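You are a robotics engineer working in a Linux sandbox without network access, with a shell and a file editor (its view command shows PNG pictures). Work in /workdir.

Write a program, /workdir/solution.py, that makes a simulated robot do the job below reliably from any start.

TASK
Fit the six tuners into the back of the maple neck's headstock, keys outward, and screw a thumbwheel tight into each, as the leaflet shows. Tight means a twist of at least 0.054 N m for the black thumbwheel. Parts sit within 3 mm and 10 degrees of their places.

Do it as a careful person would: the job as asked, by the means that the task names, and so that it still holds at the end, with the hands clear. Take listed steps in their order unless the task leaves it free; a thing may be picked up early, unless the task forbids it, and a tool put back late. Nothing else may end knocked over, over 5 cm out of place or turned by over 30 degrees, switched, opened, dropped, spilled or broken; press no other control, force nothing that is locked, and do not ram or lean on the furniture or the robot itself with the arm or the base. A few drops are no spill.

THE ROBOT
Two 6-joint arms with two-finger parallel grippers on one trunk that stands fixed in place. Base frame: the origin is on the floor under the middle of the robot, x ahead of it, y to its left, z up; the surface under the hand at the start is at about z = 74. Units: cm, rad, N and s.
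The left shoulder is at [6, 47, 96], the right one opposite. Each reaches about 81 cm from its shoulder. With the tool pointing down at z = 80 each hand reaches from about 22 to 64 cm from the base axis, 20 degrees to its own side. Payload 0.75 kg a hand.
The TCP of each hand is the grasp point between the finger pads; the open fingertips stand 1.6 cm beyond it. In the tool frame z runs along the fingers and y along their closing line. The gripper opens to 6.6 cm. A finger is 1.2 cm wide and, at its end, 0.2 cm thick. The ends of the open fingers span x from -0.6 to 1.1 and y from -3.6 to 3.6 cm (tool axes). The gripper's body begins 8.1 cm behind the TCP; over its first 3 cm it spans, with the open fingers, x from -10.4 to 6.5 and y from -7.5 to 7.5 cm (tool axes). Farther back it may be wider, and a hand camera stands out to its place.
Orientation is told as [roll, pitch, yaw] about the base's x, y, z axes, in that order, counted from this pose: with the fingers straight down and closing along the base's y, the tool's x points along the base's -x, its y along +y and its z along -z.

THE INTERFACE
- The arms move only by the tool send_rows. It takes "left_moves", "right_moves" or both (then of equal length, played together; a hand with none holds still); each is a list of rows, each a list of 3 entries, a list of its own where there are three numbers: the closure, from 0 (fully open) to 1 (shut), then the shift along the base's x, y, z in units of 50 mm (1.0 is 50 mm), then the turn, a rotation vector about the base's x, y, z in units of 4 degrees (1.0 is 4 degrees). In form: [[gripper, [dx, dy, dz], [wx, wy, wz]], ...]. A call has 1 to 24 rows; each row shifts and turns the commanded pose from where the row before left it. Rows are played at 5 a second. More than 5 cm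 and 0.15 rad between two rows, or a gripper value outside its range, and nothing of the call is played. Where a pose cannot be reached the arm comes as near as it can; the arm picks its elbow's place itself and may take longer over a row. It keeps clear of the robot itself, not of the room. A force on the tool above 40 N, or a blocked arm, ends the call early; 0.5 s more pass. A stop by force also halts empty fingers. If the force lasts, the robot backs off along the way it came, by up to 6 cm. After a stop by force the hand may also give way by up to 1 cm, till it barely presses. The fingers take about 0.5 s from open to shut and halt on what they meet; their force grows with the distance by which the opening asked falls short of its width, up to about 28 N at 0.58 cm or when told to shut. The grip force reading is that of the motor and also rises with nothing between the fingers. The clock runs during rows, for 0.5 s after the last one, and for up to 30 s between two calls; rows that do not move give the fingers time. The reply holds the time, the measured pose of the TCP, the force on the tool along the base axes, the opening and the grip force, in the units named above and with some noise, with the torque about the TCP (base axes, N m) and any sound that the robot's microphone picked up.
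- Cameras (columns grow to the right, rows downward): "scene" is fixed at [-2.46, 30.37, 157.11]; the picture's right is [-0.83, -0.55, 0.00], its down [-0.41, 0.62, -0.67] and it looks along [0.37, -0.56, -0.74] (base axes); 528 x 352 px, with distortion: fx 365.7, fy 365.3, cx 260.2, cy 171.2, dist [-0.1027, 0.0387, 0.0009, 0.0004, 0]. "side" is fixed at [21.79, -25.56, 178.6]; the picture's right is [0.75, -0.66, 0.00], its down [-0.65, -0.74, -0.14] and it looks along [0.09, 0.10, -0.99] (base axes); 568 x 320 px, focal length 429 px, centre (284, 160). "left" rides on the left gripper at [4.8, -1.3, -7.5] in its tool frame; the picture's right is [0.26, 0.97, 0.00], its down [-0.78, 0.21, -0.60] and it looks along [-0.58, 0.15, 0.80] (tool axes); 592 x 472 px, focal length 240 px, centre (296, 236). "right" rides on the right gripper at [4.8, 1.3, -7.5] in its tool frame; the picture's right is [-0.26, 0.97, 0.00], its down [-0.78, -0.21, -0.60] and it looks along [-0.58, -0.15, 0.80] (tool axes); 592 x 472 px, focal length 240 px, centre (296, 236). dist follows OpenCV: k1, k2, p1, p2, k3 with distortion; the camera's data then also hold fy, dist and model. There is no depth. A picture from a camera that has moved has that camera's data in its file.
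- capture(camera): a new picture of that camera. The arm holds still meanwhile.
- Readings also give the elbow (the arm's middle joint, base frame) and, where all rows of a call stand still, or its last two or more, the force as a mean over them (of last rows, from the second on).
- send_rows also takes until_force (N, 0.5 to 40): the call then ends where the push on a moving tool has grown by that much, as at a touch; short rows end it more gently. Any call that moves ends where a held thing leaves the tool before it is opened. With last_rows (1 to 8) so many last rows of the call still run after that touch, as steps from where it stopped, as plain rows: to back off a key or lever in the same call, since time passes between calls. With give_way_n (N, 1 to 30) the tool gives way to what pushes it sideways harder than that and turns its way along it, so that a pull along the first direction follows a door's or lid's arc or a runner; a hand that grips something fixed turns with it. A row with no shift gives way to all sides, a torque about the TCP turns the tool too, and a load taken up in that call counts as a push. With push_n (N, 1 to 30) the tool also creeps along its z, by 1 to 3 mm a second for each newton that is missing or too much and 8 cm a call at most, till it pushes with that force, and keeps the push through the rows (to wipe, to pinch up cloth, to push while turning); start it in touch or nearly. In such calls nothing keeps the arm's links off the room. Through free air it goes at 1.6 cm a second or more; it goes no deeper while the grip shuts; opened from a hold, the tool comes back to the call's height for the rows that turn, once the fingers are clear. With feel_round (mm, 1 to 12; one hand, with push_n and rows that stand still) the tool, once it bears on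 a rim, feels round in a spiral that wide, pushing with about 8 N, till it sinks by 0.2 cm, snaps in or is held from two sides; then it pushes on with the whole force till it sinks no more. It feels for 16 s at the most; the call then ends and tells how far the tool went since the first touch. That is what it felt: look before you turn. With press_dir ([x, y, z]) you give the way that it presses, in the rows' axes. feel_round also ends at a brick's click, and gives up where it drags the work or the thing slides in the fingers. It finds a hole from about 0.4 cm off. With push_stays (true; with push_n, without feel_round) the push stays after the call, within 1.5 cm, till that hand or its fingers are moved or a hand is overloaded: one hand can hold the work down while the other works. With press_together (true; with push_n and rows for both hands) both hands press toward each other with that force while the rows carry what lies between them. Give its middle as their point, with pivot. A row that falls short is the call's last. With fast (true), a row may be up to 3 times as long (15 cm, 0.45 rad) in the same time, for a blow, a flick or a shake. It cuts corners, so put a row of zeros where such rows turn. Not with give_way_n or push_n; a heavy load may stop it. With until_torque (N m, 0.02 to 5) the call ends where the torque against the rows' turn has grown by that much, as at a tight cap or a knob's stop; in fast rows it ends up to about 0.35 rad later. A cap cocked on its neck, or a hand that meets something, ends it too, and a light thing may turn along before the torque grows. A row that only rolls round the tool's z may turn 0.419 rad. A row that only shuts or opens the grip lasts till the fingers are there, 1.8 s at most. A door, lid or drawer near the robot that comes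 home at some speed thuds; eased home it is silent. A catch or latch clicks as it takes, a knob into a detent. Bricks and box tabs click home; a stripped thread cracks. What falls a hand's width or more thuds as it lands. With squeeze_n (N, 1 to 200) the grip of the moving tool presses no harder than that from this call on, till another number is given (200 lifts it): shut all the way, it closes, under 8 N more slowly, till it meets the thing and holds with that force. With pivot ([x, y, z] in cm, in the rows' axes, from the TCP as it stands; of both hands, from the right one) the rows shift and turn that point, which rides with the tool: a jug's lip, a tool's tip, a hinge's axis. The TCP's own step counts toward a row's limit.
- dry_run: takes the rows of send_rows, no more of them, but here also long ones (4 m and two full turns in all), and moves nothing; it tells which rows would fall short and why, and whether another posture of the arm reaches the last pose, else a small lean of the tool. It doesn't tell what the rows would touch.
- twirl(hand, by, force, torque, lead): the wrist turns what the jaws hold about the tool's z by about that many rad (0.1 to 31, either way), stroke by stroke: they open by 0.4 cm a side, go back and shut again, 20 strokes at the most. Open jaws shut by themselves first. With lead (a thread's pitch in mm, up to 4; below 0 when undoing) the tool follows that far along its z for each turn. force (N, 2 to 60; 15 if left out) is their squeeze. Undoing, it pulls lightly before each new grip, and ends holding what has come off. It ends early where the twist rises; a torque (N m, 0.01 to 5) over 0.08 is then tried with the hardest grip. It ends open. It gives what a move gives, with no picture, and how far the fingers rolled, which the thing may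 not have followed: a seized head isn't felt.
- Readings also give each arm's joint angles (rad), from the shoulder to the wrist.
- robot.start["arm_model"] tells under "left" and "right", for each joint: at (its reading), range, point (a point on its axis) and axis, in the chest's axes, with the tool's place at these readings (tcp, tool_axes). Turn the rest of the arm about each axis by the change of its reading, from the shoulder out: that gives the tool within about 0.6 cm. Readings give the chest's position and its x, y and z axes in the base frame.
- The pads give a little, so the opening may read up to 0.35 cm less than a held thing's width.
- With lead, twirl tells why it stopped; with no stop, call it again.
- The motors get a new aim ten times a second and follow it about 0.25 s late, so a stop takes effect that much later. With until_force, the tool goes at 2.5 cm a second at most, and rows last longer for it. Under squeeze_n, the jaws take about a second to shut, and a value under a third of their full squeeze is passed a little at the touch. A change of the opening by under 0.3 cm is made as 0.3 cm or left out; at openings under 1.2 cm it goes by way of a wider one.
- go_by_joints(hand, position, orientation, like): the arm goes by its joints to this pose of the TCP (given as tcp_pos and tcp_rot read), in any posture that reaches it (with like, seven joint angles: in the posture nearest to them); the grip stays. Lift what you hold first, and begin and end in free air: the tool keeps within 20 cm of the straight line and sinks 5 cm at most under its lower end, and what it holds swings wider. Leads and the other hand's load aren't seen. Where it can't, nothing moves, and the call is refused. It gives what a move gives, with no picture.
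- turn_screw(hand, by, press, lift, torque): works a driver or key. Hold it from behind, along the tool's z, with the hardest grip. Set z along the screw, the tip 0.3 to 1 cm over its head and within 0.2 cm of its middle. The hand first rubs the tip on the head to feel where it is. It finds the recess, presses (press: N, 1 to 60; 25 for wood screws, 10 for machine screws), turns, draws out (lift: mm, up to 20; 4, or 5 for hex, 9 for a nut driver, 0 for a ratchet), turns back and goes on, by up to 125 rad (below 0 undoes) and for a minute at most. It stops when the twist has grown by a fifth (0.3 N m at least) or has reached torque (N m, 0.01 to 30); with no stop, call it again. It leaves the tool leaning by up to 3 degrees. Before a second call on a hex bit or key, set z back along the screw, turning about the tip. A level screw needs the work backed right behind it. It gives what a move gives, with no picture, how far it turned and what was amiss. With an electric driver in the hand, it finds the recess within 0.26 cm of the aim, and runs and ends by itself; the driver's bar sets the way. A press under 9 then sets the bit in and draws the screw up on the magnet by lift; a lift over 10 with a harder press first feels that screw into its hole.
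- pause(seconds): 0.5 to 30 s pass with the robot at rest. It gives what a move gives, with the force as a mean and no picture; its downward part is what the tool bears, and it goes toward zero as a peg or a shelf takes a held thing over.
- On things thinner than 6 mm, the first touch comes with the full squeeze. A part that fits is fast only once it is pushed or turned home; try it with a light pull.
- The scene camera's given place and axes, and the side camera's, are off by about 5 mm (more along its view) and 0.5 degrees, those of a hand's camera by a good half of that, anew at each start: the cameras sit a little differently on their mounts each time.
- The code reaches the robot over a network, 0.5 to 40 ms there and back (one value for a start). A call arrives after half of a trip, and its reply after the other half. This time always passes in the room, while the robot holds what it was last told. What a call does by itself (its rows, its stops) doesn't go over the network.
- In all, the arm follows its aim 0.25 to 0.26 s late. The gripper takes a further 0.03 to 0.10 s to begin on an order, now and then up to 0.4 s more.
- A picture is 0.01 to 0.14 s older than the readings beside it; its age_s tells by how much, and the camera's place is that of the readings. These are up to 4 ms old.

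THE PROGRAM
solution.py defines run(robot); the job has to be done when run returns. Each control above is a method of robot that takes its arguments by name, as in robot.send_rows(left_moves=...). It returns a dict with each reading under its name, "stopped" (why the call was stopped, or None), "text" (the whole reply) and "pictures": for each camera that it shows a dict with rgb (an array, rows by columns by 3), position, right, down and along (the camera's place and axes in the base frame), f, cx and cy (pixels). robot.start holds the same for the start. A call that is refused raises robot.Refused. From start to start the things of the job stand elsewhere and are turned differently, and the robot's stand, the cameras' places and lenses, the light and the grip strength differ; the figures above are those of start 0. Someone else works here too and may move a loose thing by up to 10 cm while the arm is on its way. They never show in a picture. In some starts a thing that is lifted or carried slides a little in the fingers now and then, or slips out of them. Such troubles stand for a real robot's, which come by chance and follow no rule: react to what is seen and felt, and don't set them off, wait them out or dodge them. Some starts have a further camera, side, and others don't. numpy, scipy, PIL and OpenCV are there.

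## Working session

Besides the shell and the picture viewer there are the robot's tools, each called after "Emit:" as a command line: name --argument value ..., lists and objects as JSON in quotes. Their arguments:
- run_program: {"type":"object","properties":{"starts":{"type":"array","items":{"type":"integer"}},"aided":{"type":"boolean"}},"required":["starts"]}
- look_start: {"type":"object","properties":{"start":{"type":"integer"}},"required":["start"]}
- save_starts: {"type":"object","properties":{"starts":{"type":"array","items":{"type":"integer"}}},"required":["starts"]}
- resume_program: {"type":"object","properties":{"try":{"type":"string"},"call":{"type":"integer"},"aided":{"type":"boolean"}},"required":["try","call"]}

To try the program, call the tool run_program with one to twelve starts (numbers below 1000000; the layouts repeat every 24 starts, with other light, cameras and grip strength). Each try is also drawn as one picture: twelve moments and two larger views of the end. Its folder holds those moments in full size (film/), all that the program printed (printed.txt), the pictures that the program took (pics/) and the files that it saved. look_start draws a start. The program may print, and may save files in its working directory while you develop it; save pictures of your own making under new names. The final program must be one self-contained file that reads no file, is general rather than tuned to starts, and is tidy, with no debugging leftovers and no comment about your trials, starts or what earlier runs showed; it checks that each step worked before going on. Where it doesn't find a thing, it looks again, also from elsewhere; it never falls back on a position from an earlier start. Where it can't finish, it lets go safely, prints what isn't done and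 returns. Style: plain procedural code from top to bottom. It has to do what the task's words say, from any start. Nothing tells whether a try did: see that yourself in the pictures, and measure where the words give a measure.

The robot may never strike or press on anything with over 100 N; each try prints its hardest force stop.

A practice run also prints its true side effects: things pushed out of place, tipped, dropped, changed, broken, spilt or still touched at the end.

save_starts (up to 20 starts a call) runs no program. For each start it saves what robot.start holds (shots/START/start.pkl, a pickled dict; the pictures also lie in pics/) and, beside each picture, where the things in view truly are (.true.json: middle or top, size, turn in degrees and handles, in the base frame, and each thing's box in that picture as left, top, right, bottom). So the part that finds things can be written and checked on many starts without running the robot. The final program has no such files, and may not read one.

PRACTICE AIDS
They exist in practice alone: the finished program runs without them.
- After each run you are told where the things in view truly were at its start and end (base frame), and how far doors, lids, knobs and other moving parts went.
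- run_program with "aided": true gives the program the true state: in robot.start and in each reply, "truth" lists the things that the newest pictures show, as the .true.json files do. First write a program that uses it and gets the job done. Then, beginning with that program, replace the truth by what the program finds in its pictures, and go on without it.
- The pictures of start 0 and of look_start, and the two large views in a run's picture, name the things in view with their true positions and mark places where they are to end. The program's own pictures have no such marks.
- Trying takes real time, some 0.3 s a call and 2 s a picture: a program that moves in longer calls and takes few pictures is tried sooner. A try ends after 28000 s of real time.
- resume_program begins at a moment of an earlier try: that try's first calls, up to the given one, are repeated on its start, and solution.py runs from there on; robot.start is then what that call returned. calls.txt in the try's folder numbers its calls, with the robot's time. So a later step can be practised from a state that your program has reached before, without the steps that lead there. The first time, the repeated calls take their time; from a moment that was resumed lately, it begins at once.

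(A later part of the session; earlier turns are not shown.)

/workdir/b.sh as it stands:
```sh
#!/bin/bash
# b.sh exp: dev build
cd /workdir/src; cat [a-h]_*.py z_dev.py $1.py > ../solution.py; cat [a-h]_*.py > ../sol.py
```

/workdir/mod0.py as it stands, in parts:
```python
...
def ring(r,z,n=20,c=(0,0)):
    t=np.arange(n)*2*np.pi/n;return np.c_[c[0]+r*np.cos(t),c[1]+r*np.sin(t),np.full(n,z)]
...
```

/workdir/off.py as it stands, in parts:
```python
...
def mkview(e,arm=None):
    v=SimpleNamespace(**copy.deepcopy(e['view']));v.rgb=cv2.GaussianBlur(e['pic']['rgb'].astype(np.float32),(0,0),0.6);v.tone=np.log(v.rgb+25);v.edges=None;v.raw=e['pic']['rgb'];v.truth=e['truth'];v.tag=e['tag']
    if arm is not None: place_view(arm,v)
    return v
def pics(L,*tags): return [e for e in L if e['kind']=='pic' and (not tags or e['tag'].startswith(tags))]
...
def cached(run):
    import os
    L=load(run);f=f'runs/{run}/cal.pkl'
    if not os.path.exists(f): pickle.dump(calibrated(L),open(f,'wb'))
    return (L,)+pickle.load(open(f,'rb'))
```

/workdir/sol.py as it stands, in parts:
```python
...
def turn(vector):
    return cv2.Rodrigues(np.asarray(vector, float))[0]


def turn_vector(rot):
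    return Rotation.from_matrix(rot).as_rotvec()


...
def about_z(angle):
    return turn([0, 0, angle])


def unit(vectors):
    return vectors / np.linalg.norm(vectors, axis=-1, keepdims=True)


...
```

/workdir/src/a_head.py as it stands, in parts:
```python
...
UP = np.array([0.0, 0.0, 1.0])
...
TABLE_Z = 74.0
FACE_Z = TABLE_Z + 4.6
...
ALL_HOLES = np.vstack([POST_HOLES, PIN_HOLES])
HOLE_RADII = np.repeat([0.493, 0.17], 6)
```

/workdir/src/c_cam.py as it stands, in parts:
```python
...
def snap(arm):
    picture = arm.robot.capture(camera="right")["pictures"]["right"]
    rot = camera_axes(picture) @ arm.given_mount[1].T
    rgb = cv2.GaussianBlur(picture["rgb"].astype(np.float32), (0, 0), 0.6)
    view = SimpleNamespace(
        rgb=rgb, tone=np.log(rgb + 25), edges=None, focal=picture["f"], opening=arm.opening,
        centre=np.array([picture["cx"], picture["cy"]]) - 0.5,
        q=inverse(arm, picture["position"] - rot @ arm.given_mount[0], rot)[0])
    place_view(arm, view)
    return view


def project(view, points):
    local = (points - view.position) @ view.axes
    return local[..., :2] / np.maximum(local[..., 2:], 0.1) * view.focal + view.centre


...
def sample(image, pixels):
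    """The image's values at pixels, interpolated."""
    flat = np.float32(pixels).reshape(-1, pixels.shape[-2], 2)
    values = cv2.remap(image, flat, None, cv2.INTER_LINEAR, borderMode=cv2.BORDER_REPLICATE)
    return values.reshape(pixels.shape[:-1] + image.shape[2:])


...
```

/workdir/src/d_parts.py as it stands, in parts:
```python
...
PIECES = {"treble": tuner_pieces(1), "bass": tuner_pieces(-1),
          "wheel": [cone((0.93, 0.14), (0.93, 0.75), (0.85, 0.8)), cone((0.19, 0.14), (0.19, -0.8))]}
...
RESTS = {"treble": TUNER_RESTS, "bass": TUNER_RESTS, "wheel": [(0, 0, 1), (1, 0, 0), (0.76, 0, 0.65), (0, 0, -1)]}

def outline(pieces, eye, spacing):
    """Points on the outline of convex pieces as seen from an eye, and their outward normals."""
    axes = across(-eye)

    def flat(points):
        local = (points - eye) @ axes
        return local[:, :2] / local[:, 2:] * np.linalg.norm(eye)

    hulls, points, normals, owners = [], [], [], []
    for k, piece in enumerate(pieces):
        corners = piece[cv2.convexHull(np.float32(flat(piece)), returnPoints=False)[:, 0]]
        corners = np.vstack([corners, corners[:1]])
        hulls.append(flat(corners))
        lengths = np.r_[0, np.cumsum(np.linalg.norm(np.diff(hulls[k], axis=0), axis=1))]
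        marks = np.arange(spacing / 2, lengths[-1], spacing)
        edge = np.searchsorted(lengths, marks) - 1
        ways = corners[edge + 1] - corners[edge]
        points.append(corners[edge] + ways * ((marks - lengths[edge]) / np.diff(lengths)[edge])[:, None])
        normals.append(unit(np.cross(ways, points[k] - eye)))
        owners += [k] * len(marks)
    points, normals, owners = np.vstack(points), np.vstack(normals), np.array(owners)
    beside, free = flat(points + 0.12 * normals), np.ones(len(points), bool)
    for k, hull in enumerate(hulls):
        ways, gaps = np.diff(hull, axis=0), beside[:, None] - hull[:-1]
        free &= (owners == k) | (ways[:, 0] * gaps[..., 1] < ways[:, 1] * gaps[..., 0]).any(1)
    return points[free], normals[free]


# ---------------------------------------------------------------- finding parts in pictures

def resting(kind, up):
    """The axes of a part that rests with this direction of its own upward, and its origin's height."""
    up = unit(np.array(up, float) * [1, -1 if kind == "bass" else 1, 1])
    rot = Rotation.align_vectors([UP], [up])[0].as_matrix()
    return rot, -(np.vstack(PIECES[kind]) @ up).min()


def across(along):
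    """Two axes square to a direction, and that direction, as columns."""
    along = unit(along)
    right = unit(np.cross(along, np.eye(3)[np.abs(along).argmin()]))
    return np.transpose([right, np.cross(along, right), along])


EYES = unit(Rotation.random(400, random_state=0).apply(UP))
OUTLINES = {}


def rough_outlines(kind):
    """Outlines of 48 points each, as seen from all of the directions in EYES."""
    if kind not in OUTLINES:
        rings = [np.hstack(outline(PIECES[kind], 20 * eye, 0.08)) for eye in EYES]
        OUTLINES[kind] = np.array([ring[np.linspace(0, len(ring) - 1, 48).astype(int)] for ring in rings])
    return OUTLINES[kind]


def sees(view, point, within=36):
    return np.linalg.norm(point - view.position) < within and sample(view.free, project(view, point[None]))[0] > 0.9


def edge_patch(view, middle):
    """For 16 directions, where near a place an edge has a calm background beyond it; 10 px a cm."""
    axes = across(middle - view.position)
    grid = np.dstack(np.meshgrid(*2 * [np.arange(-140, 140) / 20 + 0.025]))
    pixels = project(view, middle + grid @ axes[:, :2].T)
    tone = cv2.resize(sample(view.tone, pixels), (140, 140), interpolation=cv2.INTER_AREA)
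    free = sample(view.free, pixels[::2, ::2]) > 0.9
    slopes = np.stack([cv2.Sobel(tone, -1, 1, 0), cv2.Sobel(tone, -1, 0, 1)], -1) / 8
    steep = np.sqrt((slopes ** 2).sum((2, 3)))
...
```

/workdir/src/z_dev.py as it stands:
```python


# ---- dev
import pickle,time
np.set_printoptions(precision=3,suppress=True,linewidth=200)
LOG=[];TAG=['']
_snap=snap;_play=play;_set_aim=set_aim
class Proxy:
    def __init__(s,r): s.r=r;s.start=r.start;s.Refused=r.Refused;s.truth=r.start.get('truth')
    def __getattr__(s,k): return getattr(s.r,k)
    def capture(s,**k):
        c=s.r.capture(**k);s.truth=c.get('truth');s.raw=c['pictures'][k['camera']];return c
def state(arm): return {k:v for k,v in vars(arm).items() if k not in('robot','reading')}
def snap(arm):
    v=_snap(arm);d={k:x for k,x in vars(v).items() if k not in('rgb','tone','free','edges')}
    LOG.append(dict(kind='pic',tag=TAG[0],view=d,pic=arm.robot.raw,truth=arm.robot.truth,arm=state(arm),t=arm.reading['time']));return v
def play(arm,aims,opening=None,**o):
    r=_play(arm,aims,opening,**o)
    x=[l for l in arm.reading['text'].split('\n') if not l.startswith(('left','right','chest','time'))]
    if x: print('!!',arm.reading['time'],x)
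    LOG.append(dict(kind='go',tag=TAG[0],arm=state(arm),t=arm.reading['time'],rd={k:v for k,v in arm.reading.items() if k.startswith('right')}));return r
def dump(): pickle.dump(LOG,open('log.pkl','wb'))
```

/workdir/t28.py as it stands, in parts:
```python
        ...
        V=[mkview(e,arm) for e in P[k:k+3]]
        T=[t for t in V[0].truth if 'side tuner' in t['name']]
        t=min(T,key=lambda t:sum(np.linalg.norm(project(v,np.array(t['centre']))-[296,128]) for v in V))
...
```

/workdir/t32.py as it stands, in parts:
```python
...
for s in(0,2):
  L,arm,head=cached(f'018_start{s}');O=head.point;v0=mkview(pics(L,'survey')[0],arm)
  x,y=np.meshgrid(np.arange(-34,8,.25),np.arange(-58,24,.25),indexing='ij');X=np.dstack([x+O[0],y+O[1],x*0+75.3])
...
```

View /workdir/v/a.png

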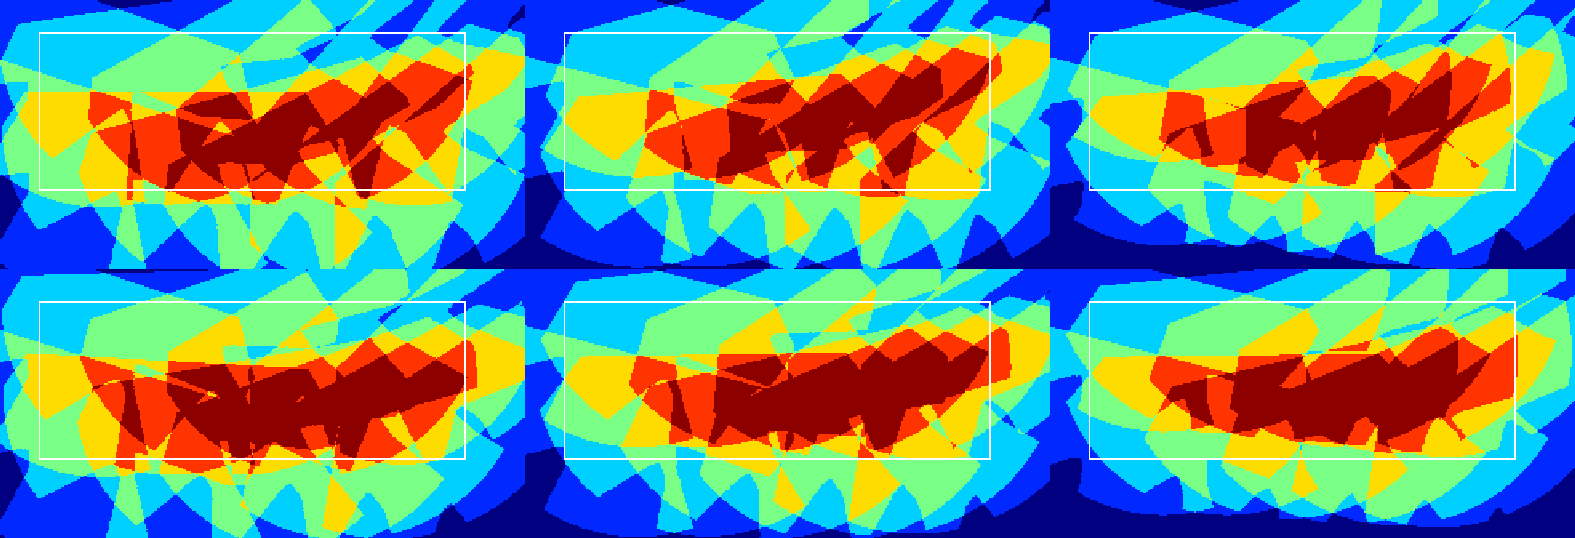

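```bash
cd /workdir; python3 - <<'EOF'
s=open('src/d_parts.py').read()
a=s.index('# ---------------------------------------------------------------- finding parts');
head=s[:a]
head=head.replace('''def outline(pieces''','''def new_part(kind, point, rot, sunk=False, score=0.0):
    """A part at a pose; a sunk one has its post or stem hidden in a hole."""
    return SimpleNamespace(kind=kind, point=np.array(point, float), rot=rot, sunk=sunk, score=score)


def shown_pieces(part):
    return PIECES[part.kind][:(1 if part.kind == "wheel" else 5) if part.sunk else None]


def middle_of(part):
    return part.point + part.rot @ [0, 0, 0.45]


def resting(kind, up, level):
    """A part that lies on a level with this direction of its own upward."""
    up = unit(np.multiply(up, [1, -1 if kind == "bass" else 1, 1.0]))
    rot = Rotation.align_vectors([UP], [up])[0].as_matrix()
    return new_part(kind, [0, 0, level - (np.vstack(PIECES[kind]) @ up).min()], rot)


def across(along):
    """Two axes square to a direction, and that direction, as columns."""
    along = unit(along)
    right = unit(np.cross(along, np.eye(3)[np.abs(along).argmin()]))
    return np.transpose([right, np.cross(along, right), along])


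def outline(pieces''')
open('src/d_parts.py','w').write(head)
open('src/e_find.py','w').write('''# ---------------------------------------------------------------- finding parts in pictures

EYES = Rotation.random(400, random_state=0).apply(UP)
OUTLINES = {}


def rough_outlines(part):
    """Outlines of 48 points each, as seen from all of the directions in EYES."""
    if (part.kind, part.sunk) not in OUTLINES:
        rings = [np.hstack(outline(shown_pieces(part), 20 * eye, 0.08)) for eye in EYES]
        OUTLINES[part.kind, part.sunk] = np.array(
            [ring[np.linspace(0, len(ring) - 1, 48).astype(int)] for ring in rings])
    return OUTLINES[part.kind, part.sunk]


def sees(view, points):
    near = np.linalg.norm(points - view.position, axis=-1) < 36
    return near & (sample(view.free, project(view, points)) > 0.9)


def edge_patch(view, middle):
    """For 16 directions, where near a place an edge has a calm background beyond it; 10 px a cm."""
    axes = across(middle - view.position)
    grid = np.dstack(np.meshgrid(*2 * [np.arange(-140, 140) / 20 + 0.025]))
    pixels = project(view, middle + grid @ axes[:, :2].T)
    tone = cv2.resize(sample(view.tone, pixels), (140, 140), interpolation=cv2.INTER_AREA)
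    free = sample(view.free, pixels[::2, ::2]) > 0.9
    dx, dy = cv2.Sobel(tone, -1, 1, 0) / 8, cv2.Sobel(tone, -1, 0, 1) / 8
    xx, xy, yy = (dx * dx).sum(2), (dx * dy).sum(2), (dy * dy).sum(2)
    busy = cv2.blur(np.sqrt(xx + yy), (3, 3))
    maps = []
    for angle in np.arange(16) * np.pi / 8:
        c, s = float(np.cos(angle)), float(np.sin(angle))
        square = np.maximum(c * c * xx + 2 * c * s * xy + s * s * yy, 0)
        beyond = cv2.warpAffine(busy, np.array([[1, 0, -3.5 * c], [0, 1, -3.5 * s]]), (140, 140), borderValue=1)
        edge = np.sqrt(square) / (np.sqrt(square) + 0.07 + 1.5 * beyond) * (square / (xx + yy + 1e-9)) ** 4
        edge = cv2.GaussianBlur(cv2.dilate(edge * free, np.ones((3, 3), np.uint8)), (0, 0), 0.8)
        maps.append(np.where(free, edge, 0.25))
    return axes, np.float32(maps)


def search(views, spot, guesses, span):
    """Slide and turn each guess about a spot to where it fits roughly best; the best come first."""
    steps = np.arange(-span, span + 0.01, 0.25)
    shifts = np.array([[x, y, 0] for x in steps for y in steps])
    patches = [(view, *edge_patch(view, spot)) for view in views]
    found = []
    for guess in guesses:
        round_part = guess.kind == "wheel" and abs(guess.rot[2, 2]) > 0.99
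        rots = np.array([about_z(yaw) @ guess.rot for yaw in np.radians(np.arange(1 if round_part else 36) * 10)])
        origins = np.c_[spot[:2] - (rots @ [0, 0, 0.45])[:, :2], np.full(len(rots), guess.point[2])]
        score = 0
        for view, axes, maps in patches:
            rings = rough_outlines(guess)[((view.position - spot) @ rots @ EYES.T).argmax(1)]
            local = (rings[..., :3] @ rots.transpose(0, 2, 1) + origins[:, None] - view.position) @ axes
            normals = rings[..., 3:] @ rots.transpose(0, 2, 1) @ axes
            pixels = local[..., :2] / local[..., 2:] * np.linalg.norm(spot - view.position) * 10 + 69.5
            way = np.round(np.arctan2(normals[..., 1], normals[..., 0]) * 8 / np.pi) % 16
            index = (way * 140 * 140 + pixels.round() @ [1, 140]).astype(np.int32)
            moves = ((shifts @ axes[:, :2] * 10).round() @ [1, 140]).astype(np.int32)
            score = score + maps.take(index[..., None] + moves, mode="clip").mean(1) / len(views)
        k, j = np.unravel_index(score.argmax(), score.shape)
        found.append(new_part(guess.kind, origins[k] + shifts[j], rots[k], guess.sunk, score[k, j]))
    return sorted(found, key=lambda part: -part.score)


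def nearest_edges(view, points, normals, reach):
    """How far along each normal a likely outline lies within reach, how likely it is, and if it shows."""
    slant = np.linalg.norm(project(view, points + 0.01 * normals) - project(view, points), axis=1) / 0.01 + 1e-3
    count = int(reach * np.median(slant) / 0.5) + 2
    steps = np.arange(-count - 4, count + 10) * 0.5 / slant[:, None]
    line = project(view, points[:, None] + steps[..., None] * normals[:, None])
    steep = 2 * np.linalg.norm(ndimage.gaussian_filter1d(sample(view.tone, line), 1, axis=1, order=1), axis=2)
    beyond = np.roll(ndimage.uniform_filter1d(steep, 5, axis=1), -7, axis=1)
    likely = steep / (steep + 0.04 + 1.5 * beyond) * (steep == ndimage.maximum_filter1d(steep, 5, axis=1))
    near = (likely * np.exp(-(steps / (reach + 0.5 / slant[:, None])) ** 2))[:, 4:-9]
    rows, best = np.arange(len(points)), near.argmax(1) + 4
    a, b, c = (steep[rows, best + k] for k in (-1, 0, 1))
    offset = steps[rows, best] + np.clip(0.5 * (a - c) / np.minimum(a - 2 * b + c, -1e-6), -1, 1) * 0.5 / slant
    return offset, likely[rows, best], (sample(view.free, line[:, count + 2:count + 9:3]) > 0.9).all(1)


def fit_part(part, views, slack=(0.5, 0.5, 0.2, 0.1, 0.1, 0.2), axes=np.eye(3)):
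    """Move a part till its outline lies on the views' edges.

    Slack is how far it may shift along and turn about the axes. The score is the share
    of the outline that edges bear out, less something for the slack used.
    """
    point, rot, change = part.point, part.rot, np.zeros(6)
    hold = (0.15 / np.array(slack)) ** 2
    for reach in (0.35, 0.25, 0.18, 0.12, 0.1):
        rows, offsets, weights = [], [], []
        for view in views:
            points, normals = outline(shown_pieces(part), (view.position - point) @ rot,
                                      0.1 if part.kind == "wheel" else 0.14)
            points, normals = points @ rot.T, normals @ rot.T
            offset, likely, shows = nearest_edges(view, point + points, normals, reach)
            rows.append(np.c_[normals @ axes, np.cross(points, normals) @ axes][shows])
            offsets.append(offset[shows])
            weights.append(np.clip((likely[shows] - 0.2) / 0.35, 0, 1))
        rows, offsets, weights = np.vstack(rows), np.concatenate(offsets), np.concatenate(weights)
        step = np.zeros(6)
        for _ in range(4):
            weight = weights / (1 + ((offsets - rows @ step) / (0.5 * reach)) ** 2) ** 2
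            step = np.linalg.solve(rows.T * weight @ rows + np.diag(hold), rows.T * weight @ offsets - hold * change)
        point, rot, change = point + axes @ step[:3], turn(axes @ step[3:]) @ rot, change + step
    score = (weights * np.exp(-((offsets - rows @ step) / 0.1) ** 2)).sum() / max(len(weights), 20)
    return new_part(part.kind, point, rot, part.sunk, score - 0.02 * np.linalg.norm(change / slack))


def cornerness(view):
    if view.corners is None:
        gray = view.tone.mean(2)
        dx, dy = cv2.Sobel(gray, -1, 1, 0) / 8, cv2.Sobel(gray, -1, 0, 1) / 8
        a, b, c = (cv2.GaussianBlur(product, (0, 0), 4) for product in (dx * dx, dx * dy, dy * dy))
        view.corners = np.sqrt(np.maximum((a + c) / 2 - np.hypot((a - c) / 2, b), 0))
    return view.corners


def mean_over(views, images, points):
    """The mean of the views' images at points, and the number of views that see each."""
    seen = np.array([sees(view, points) for view in views])
    values = np.array([sample(image, project(view, points)) for view, image in zip(views, images)])
    return (values * seen).sum(0) / np.maximum(seen.sum(0), 1), seen.sum(0)


def busy_spots(views, points):
    """Those of a grid of points at which all views show fine detail, and how much."""
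    mean, count = mean_over(views, [np.log(cornerness(view) + 0.005) for view in views], points)
    detail = ndimage.gaussian_filter(np.exp(mean) * (count > 1), 1.5)
    peaks = (detail == ndimage.maximum_filter(detail, 7)) & (detail > 0.018)
    return list(zip(points[peaks], detail[peaks]))


def woodiness(view):
    """One where a pixel is much warmer in colour than the green mat, else zero."""
    red, green, blue = np.log(view.rgb + 8).transpose(2, 0, 1)
    mat = (green - red > 0.12) & (view.free > 0)
    return np.float32(red - blue > 0.5 + (np.median((red - blue)[mat]) if mat.any() else 0))


# ---------------------------------------------------------------- the bench

def prism(middle, top, half=(0, 0), yaw=0.0, radius=0.0):
    """An upright obstacle: a rectangle, widened by a radius, up to a height."""
    return np.array([middle[0], middle[1], yaw, half[0], half[1], radius, top])


def beside(prisms, points):
    """The level distances from points (..., 3) to the prisms' sides, as (..., prisms)."""
    x, y, yaw, half_x, half_y, radius, _ = np.float32(prisms).T
    dx, dy = points[..., :1] - x, points[..., 1:2] - y
    u = np.abs(dx * np.cos(yaw) + dy * np.sin(yaw)) - half_x
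    v = np.abs(dy * np.cos(yaw) - dx * np.sin(yaw)) - half_y
    return np.hypot(np.maximum(u, 0), np.maximum(v, 0)) + np.minimum(np.maximum(u, v), 0) - radius


def bench_grid(head, z):
    x, y = np.meshgrid(np.arange(-31, 11, 0.25), np.arange(-58, 21, 0.25), indexing="ij")
    return np.dstack([x + head.point[0], y + head.point[1], np.full(x.shape, z)])


def fixed_prisms(head):
    """The table, the headstock, the neck in its cradle, the leaflet and the next bench's tools."""
    yaw = turn_vector(head.rot)[2]
    return [prism(head.point + head.rot @ [x, y, 0], top, half, yaw) for x, y, top, half in (
        (0, 0, TABLE_Z, (99, 99)), (0, 0.8, FACE_Z, (4.4, 8.8)), (0, -34, FACE_Z + 0.3, (4.5, 26)),
        (34, 0, 105, (20, 60)), (0, 39, FACE_Z + 1.5, (60, 20)))]


def find_blocks(views, head):
    """The two wooden blocks that the parts came in, as prisms."""
    images, blocks = [woodiness(view) for view in views], []
    u, v = np.meshgrid(*2 * [np.arange(-11, 11.1, 0.25)], indexing="ij")
    for half, top in BLOCKS:
        points = bench_grid(head, top)
        wood, count = mean_over(views, images, points)
        taken = beside(blocks + fixed_prisms(head)[1:], points).min(-1) < 0.5
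        votes = np.float32((2 * wood - 1) * (count > 0) * ~taken)
        options = []
        for yaw in np.radians(np.arange(0, 180, 2)):
            gap = beside([prism((0, 0), 0, half, yaw)], np.dstack([u, v]))[..., 0]
            pattern = np.float32(np.clip(-gap / 0.2, -1, 1) * np.clip(2 - np.abs(gap) * 1.5, 0.2 * (gap < 0), 1))
            match = cv2.filter2D(votes, -1, pattern / np.abs(pattern).sum(), borderType=cv2.BORDER_CONSTANT)
            options.append((match.max(), yaw, points.reshape(-1, 3)[match.argmax()]))
        match, yaw, middle = max(options, key=lambda option: option[0])
        if match > 0.3:
            blocks.append(prism(middle, top, half, yaw))
    return blocks


def guesses_on(level, kinds):
    """The ways in which parts can lie on a level, or stand in a hole there."""
    guesses = [resting(kind, up, level) for kind in kinds for up in RESTS[kind]]
    if level > TABLE_Z:
        guesses += [new_part(kind, [0, 0, level], np.eye(3), sunk=True) for kind in kinds]
    return guesses


def identify(views, spot, guesses, span=1.25):
    """The guess that the views bear out best near a spot."""
    views = sorted((view for view in views if sees(view, spot[None])[0]),
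                   key=lambda view: np.linalg.norm(view.position - spot))[:4]
    if len(views) < 2:
        return new_part("wheel", spot, np.eye(3))
    rough = search(views, spot, guesses, span)
    tried = [part for part in rough if part.kind == "wheel"][:5] + [part for part in rough if part.kind != "wheel"][:5]
    fits = [fit_part(part, views) for part in tried if part.score > 0.25]
    return max(fits, key=lambda part: part.score, default=rough[0])


def find_parts(views, head, blocks):
    """All tuners and thumbwheels that the views show on the mat, the blocks and the neck."""
    found = []
    for support in fixed_prisms(head)[:2] + blocks:
        for spot, detail in busy_spots(views, bench_grid(head, support[-1] + 1)):
            gaps = beside([support] + fixed_prisms(head)[1:] + blocks, spot)
            if gaps[0] < 0.5 and (support[-1] > TABLE_Z or gaps[1:].min() > 0.2):
                kinds = KINDS if detail > 0.04 else ["wheel"]
                found.append(identify(views, spot, guesses_on(support[-1], kinds)))
                found[-1].detail = detail
    return found


''')
s=open('src/a_head.py').read()
s=s.replace("HOLE_RADII = np.repeat([0.493, 0.17], 6)\n","""HOLE_RADII = np.repeat([0.493, 0.17], 6)

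# The blocks that the parts come in: half length and width, and the level of the top.
BLOCKS = (((8.25, 4), TABLE_Z + 3.2), ((6.6, 4), TABLE_Z + 1.6))
KINDS = ["treble", "bass", "wheel"]
""")
open('src/a_head.py','w').write(s)
for f in('src/c_cam.py','src/z_dev.py','off.py'):
    s=open(f).read().replace('edges=None','corners=None').replace("'free','edges'","'free','corners'");open(f,'w').write(s)
EOF
./b.sh x1; cat > t33.py <<'EOF'
from off import *
for s in eval(sys.argv[1]):
    L,arm,head=cached(f'018_start{s}');P=pics(L,'survey');V=[mkview(e,arm) for e in P]
    T={}
    for e in P:
        for t in e['truth']: T[t['name'],tuple(t['centre'])]=t
    T=list(T.values());n=[t for t in T if 'neck' in t['name']][0];d=np.r_[head.point[:2]-np.array(n['centre'][:2])-[0,24.2],0]
    t0=time.time();B=find_blocks(V,head);t1=time.time()
    print(s,[(b[:2]-d[:2]).round(1).tolist()+[round(np.degrees(b[2]))] for b in B],[(t['centre'][:2],t['turn_deg'] if 'turn_deg' in t else '') for t in T if 'block' in t['name']])
    F=find_parts(V,head,B);print(round(t1-t0,1),round(time.time()-t1,1),len(F))
    T=[t for t in T if 'side tuner' in t['name'] or 'black' in t['name']]
    out=[]
    for p in sorted(F,key=lambda p:-p.score)[:22]:
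        c=p.point-d+(p.rot@[-.4,1.45*(1 if p.kind=='treble' else -1),-.6] if p.kind!='wheel' else 0)
        t=min(T,key=lambda t:np.linalg.norm(t['centre']-c));e=np.linalg.norm(t['centre']-c)
        ok=e<.9 and t['name'][:4]==p.kind[:4].replace('whee','blac')
        out.append(f"{p.kind[0]}{'*' if p.sunk else ''}{p.score:.2f}/{p.detail:.3f}/{np.degrees(np.arccos(p.rot[2,2])):.0f}"+(f"=OK{T.index(t)}" if ok else f"@{c.round(1)}"))
    print('  '+' '.join(out))
EOF
python3 t33.py '(0,12,15,2,4,19)'
```

```text
0 [[36.6, -5.8, 90], [38.3, -27.0, 90]] [([36.8, -5.8], ''), ([38.3, -27.0], '')]
0.6 12.8 59
  w0.85/0.049/2=OK8 w0.84/0.046/1=OK9 w0.84/0.059/1=OK7 w0.83/0.053/1=OK6 w0.80/0.046/0=OK11 b*0.77/0.127/1=OK5 t*0.74/0.121/2=OK2 b*0.73/0.136/1=OK4 w0.70/0.057/1=OK10 t0.69/0.110/92=OK0 t*0.66/0.131/1=OK1 t*0.65/0.103/4=OK1 b0.61/0.114/91=OK3 t*0.53/0.100/3=OK2 w0.53/0.049/49@[ 61.2 -21.5  74.7] w0.53/0.021/93@[ 24.2 -27.8  74.9] w0.51/0.069/90@[ 24.1 -25.3  74.9] w0.49/0.049/90@[ 24.1 -14.3  74.9] w0.49/0.094/90@[ 65.5 -45.6  75. ] w0.49/0.058/49@[56.8 -1.4 79.3] w0.48/0.041/47@[ 61.1 -21.1  74.7] w0.45/0.031/90@[24.1 -8.9 74.9]
12 [[36.8, -5.7, 90], [38.6, -27.2, 90]] [([36.8, -5.7], ''), ([38.3, -27.0], '')]
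0.5 10.9 60
  w0.74/0.058/49=OK10 w0.74/0.058/49=OK6 w0.71/0.049/1=OK7 w0.70/0.045/49=OK8 w0.66/0.057/0=OK9 b*0.65/0.139/4=OK4 t*0.63/0.126/1=OK2 b0.62/0.126/90=OK3 w0.60/0.053/47=OK11 t0.58/0.127/91=OK0 t*0.58/0.142/2=OK1 w0.57/0.051/48=OK11 b0.56/0.112/69=OK5 t*0.55/0.105/3=OK1 w0.52/0.050/47@[63.7 -5.1 74.6] t0.51/0.129/90=OK0 w0.50/0.024/89@[ 24.4 -53.2  74.9] w0.48/0.022/91@[ 24.3 -28.7  74.9] w*0.46/0.110/0@[ 42.1 -10.5  77.2] w0.45/0.024/90@[ 24.3 -22.2  74.9] w0.45/0.035/50@[ 62.8 -22.7  74.7] w0.42/0.099/45@[57.  -8.9 79.2]
15 [[38.6, -5.8, 92], [39.0, -28.2, 68]] [([38.7, -5.6], ''), ([39.1, -28.2], '')]
0.5 9.8 66
  w0.84/0.041/2=OK10 w0.81/0.041/2=OK7 w0.80/0.028/0=OK9 w0.78/0.036/2=OK8 w0.73/0.038/1=OK11 b*0.72/0.083/1=OK5 w0.68/0.078/90=OK6 t*0.68/0.090/2=OK1 t*0.67/0.085/2=OK2 t*0.66/0.090/1=OK2 b*0.65/0.094/2=OK3 b*0.64/0.092/1=OK4 t*0.60/0.082/1=OK1 w0.58/0.020/94@[ 24.1 -28.4  74.9] w0.58/0.019/90@[ 24.2 -53.8  74.9] w*0.56/0.073/1@[33.4 -5.1 77.2] w0.54/0.074/179@[33.2  0.3 78.1] w0.54/0.070/49@[ 33.9 -10.5  77.8] b0.52/0.043/147@[ 23.3 -27.1  75.8] t0.52/0.106/88=OK0 w0.46/0.025/90@[ 24.1 -15.1  74.9] w0.44/0.019/51@[ 62.9 -28.   74.7]
2 [[47.8, -27.5, 90], [51.0, -2.8, 100]] [([51.3, -0.5], ''), ([48.3, -27.0], '')]
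0.5 8.2 64
  w0.84/0.037/1=OK10 w0.82/0.052/1=OK8 w0.80/0.039/179=OK6 w0.75/0.056/2=OK7 w0.73/0.057/1=OK11 w0.71/0.056/2=OK9 b0.68/0.095/91=OK5 t0.56/0.109/90=OK0 w0.53/0.028/50@[ 34.2 -30.1  74.7] w0.51/0.110/1@[49.6 -1.1 76.6] w0.50/0.117/88@[54.9  0.2 76.6] w0.48/0.105/90@[67.1 -5.4 79.5] w0.45/0.038/89@[ 44.4 -30.9  78.1] w0.45/0.022/0@[38.9 14.  74.8] w0.45/0.107/49@[55.7  0.6 74.7] w0.42/0.022/48@[ 71.2 -18.9  74.7] w0.42/0.023/97@[ 34.3 -52.4  74.9] w0.41/0.086/89@[66.9 -8.5 79.5] w0.41/0.042/88@[34.1 -8.3 75. ] w0.40/0.019/87@[34.  -6.4 74.9] w0.40/0.052/0@[71.4 -3.1 74.8] w0.40/0.024/86@[ 34.  -12.4  74.9]
4 [[37.6, -27.2, 90], [39.6, -4.0, 92]] [([39.7, -2.0], ''), ([38.3, -27.0], '')]
0.5 7.8 56
  w0.80/0.035/1=OK6 w0.78/0.024/179=OK10 w0.75/0.033/1=OK10 w0.63/0.065/50=OK11 w0.62/0.033/49=OK9 w0.59/0.055/1=OK8 w0.53/0.024/86@[24.  -0.2 75. ] w0.49/0.090/50@[37.5 -1.4 76.2] w0.48/0.040/48@[ 61.  -22.6  74.7] w0.47/0.020/89@[ 23.8 -19.8  75. ] w0.45/0.084/88@[44.2  6.2 75. ] w0.44/0.029/91@[ 24.  -14.4  74.9] w0.44/0.069/88@[ 61.9 -37.   74.9] w0.43/0.076/48@[42.8 -7.5 76.2] w0.43/0.076/90@[37.4 -7.  76.5] w*0.43/0.030/2@[ 57.6 -13.1  78.6] w0.42/0.078/1@[42.3 -1.5 76.4] w0.42/0.022/94@[24.  -9.9 75. ] b0.42/0.057/148@[ 23.  -26.3  75.8] w0.42/0.080/0@[42.8  4.2 74.8] b0.42/0.044/150@[ 33.4 -30.3  79. ] w0.41/0.029/48@[53.5  2.3 79.2]
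19 [[37.8, -32.5, 90], [38.8, -7.8, 92]] [([39.0, -5.8], ''), ([38.3, -32.0], '')]
0.5 8.3 60
  w0.92/0.048/1=OK11 w0.92/0.050/1=OK11 w0.90/0.053/1=OK8 w0.89/0.053/1=OK9 w0.87/0.039/1=OK7 w0.85/0.038/2=OK6 w0.82/0.036/0=OK10 w0.82/0.036/0=OK10 w0.53/0.022/53@[ 61.  -31.9  74.7] w0.52/0.080/92@[36.6 -5.6 76.5] w0.51/0.054/94@[ 24.1 -18.9  74.9] w0.51/0.117/91@[57.1 -6.5 79.5] w0.49/0.028/93@[24.1 -5.9 74.9] w0.48/0.098/49@[42.2 -5.4 76.3] w0.46/0.080/50@[ 42.2 -11.2  76.2] w0.46/0.052/1@[ 59.4 -28.6  74.8] w0.45/0.076/89@[ 36.9 -11.2  76.6] w0.43/0.026/90@[ 24.1 -10.3  74.9] w0.43/0.077/92@[ 34.2 -10.4  76.5] w0.43/0.022/90@[ 24.1 -13.8  74.9] w0.43/0.022/90@[ 24.1 -13.8  74.9] w0.43/0.029/90@[24.1 -8.4 74.9]
```

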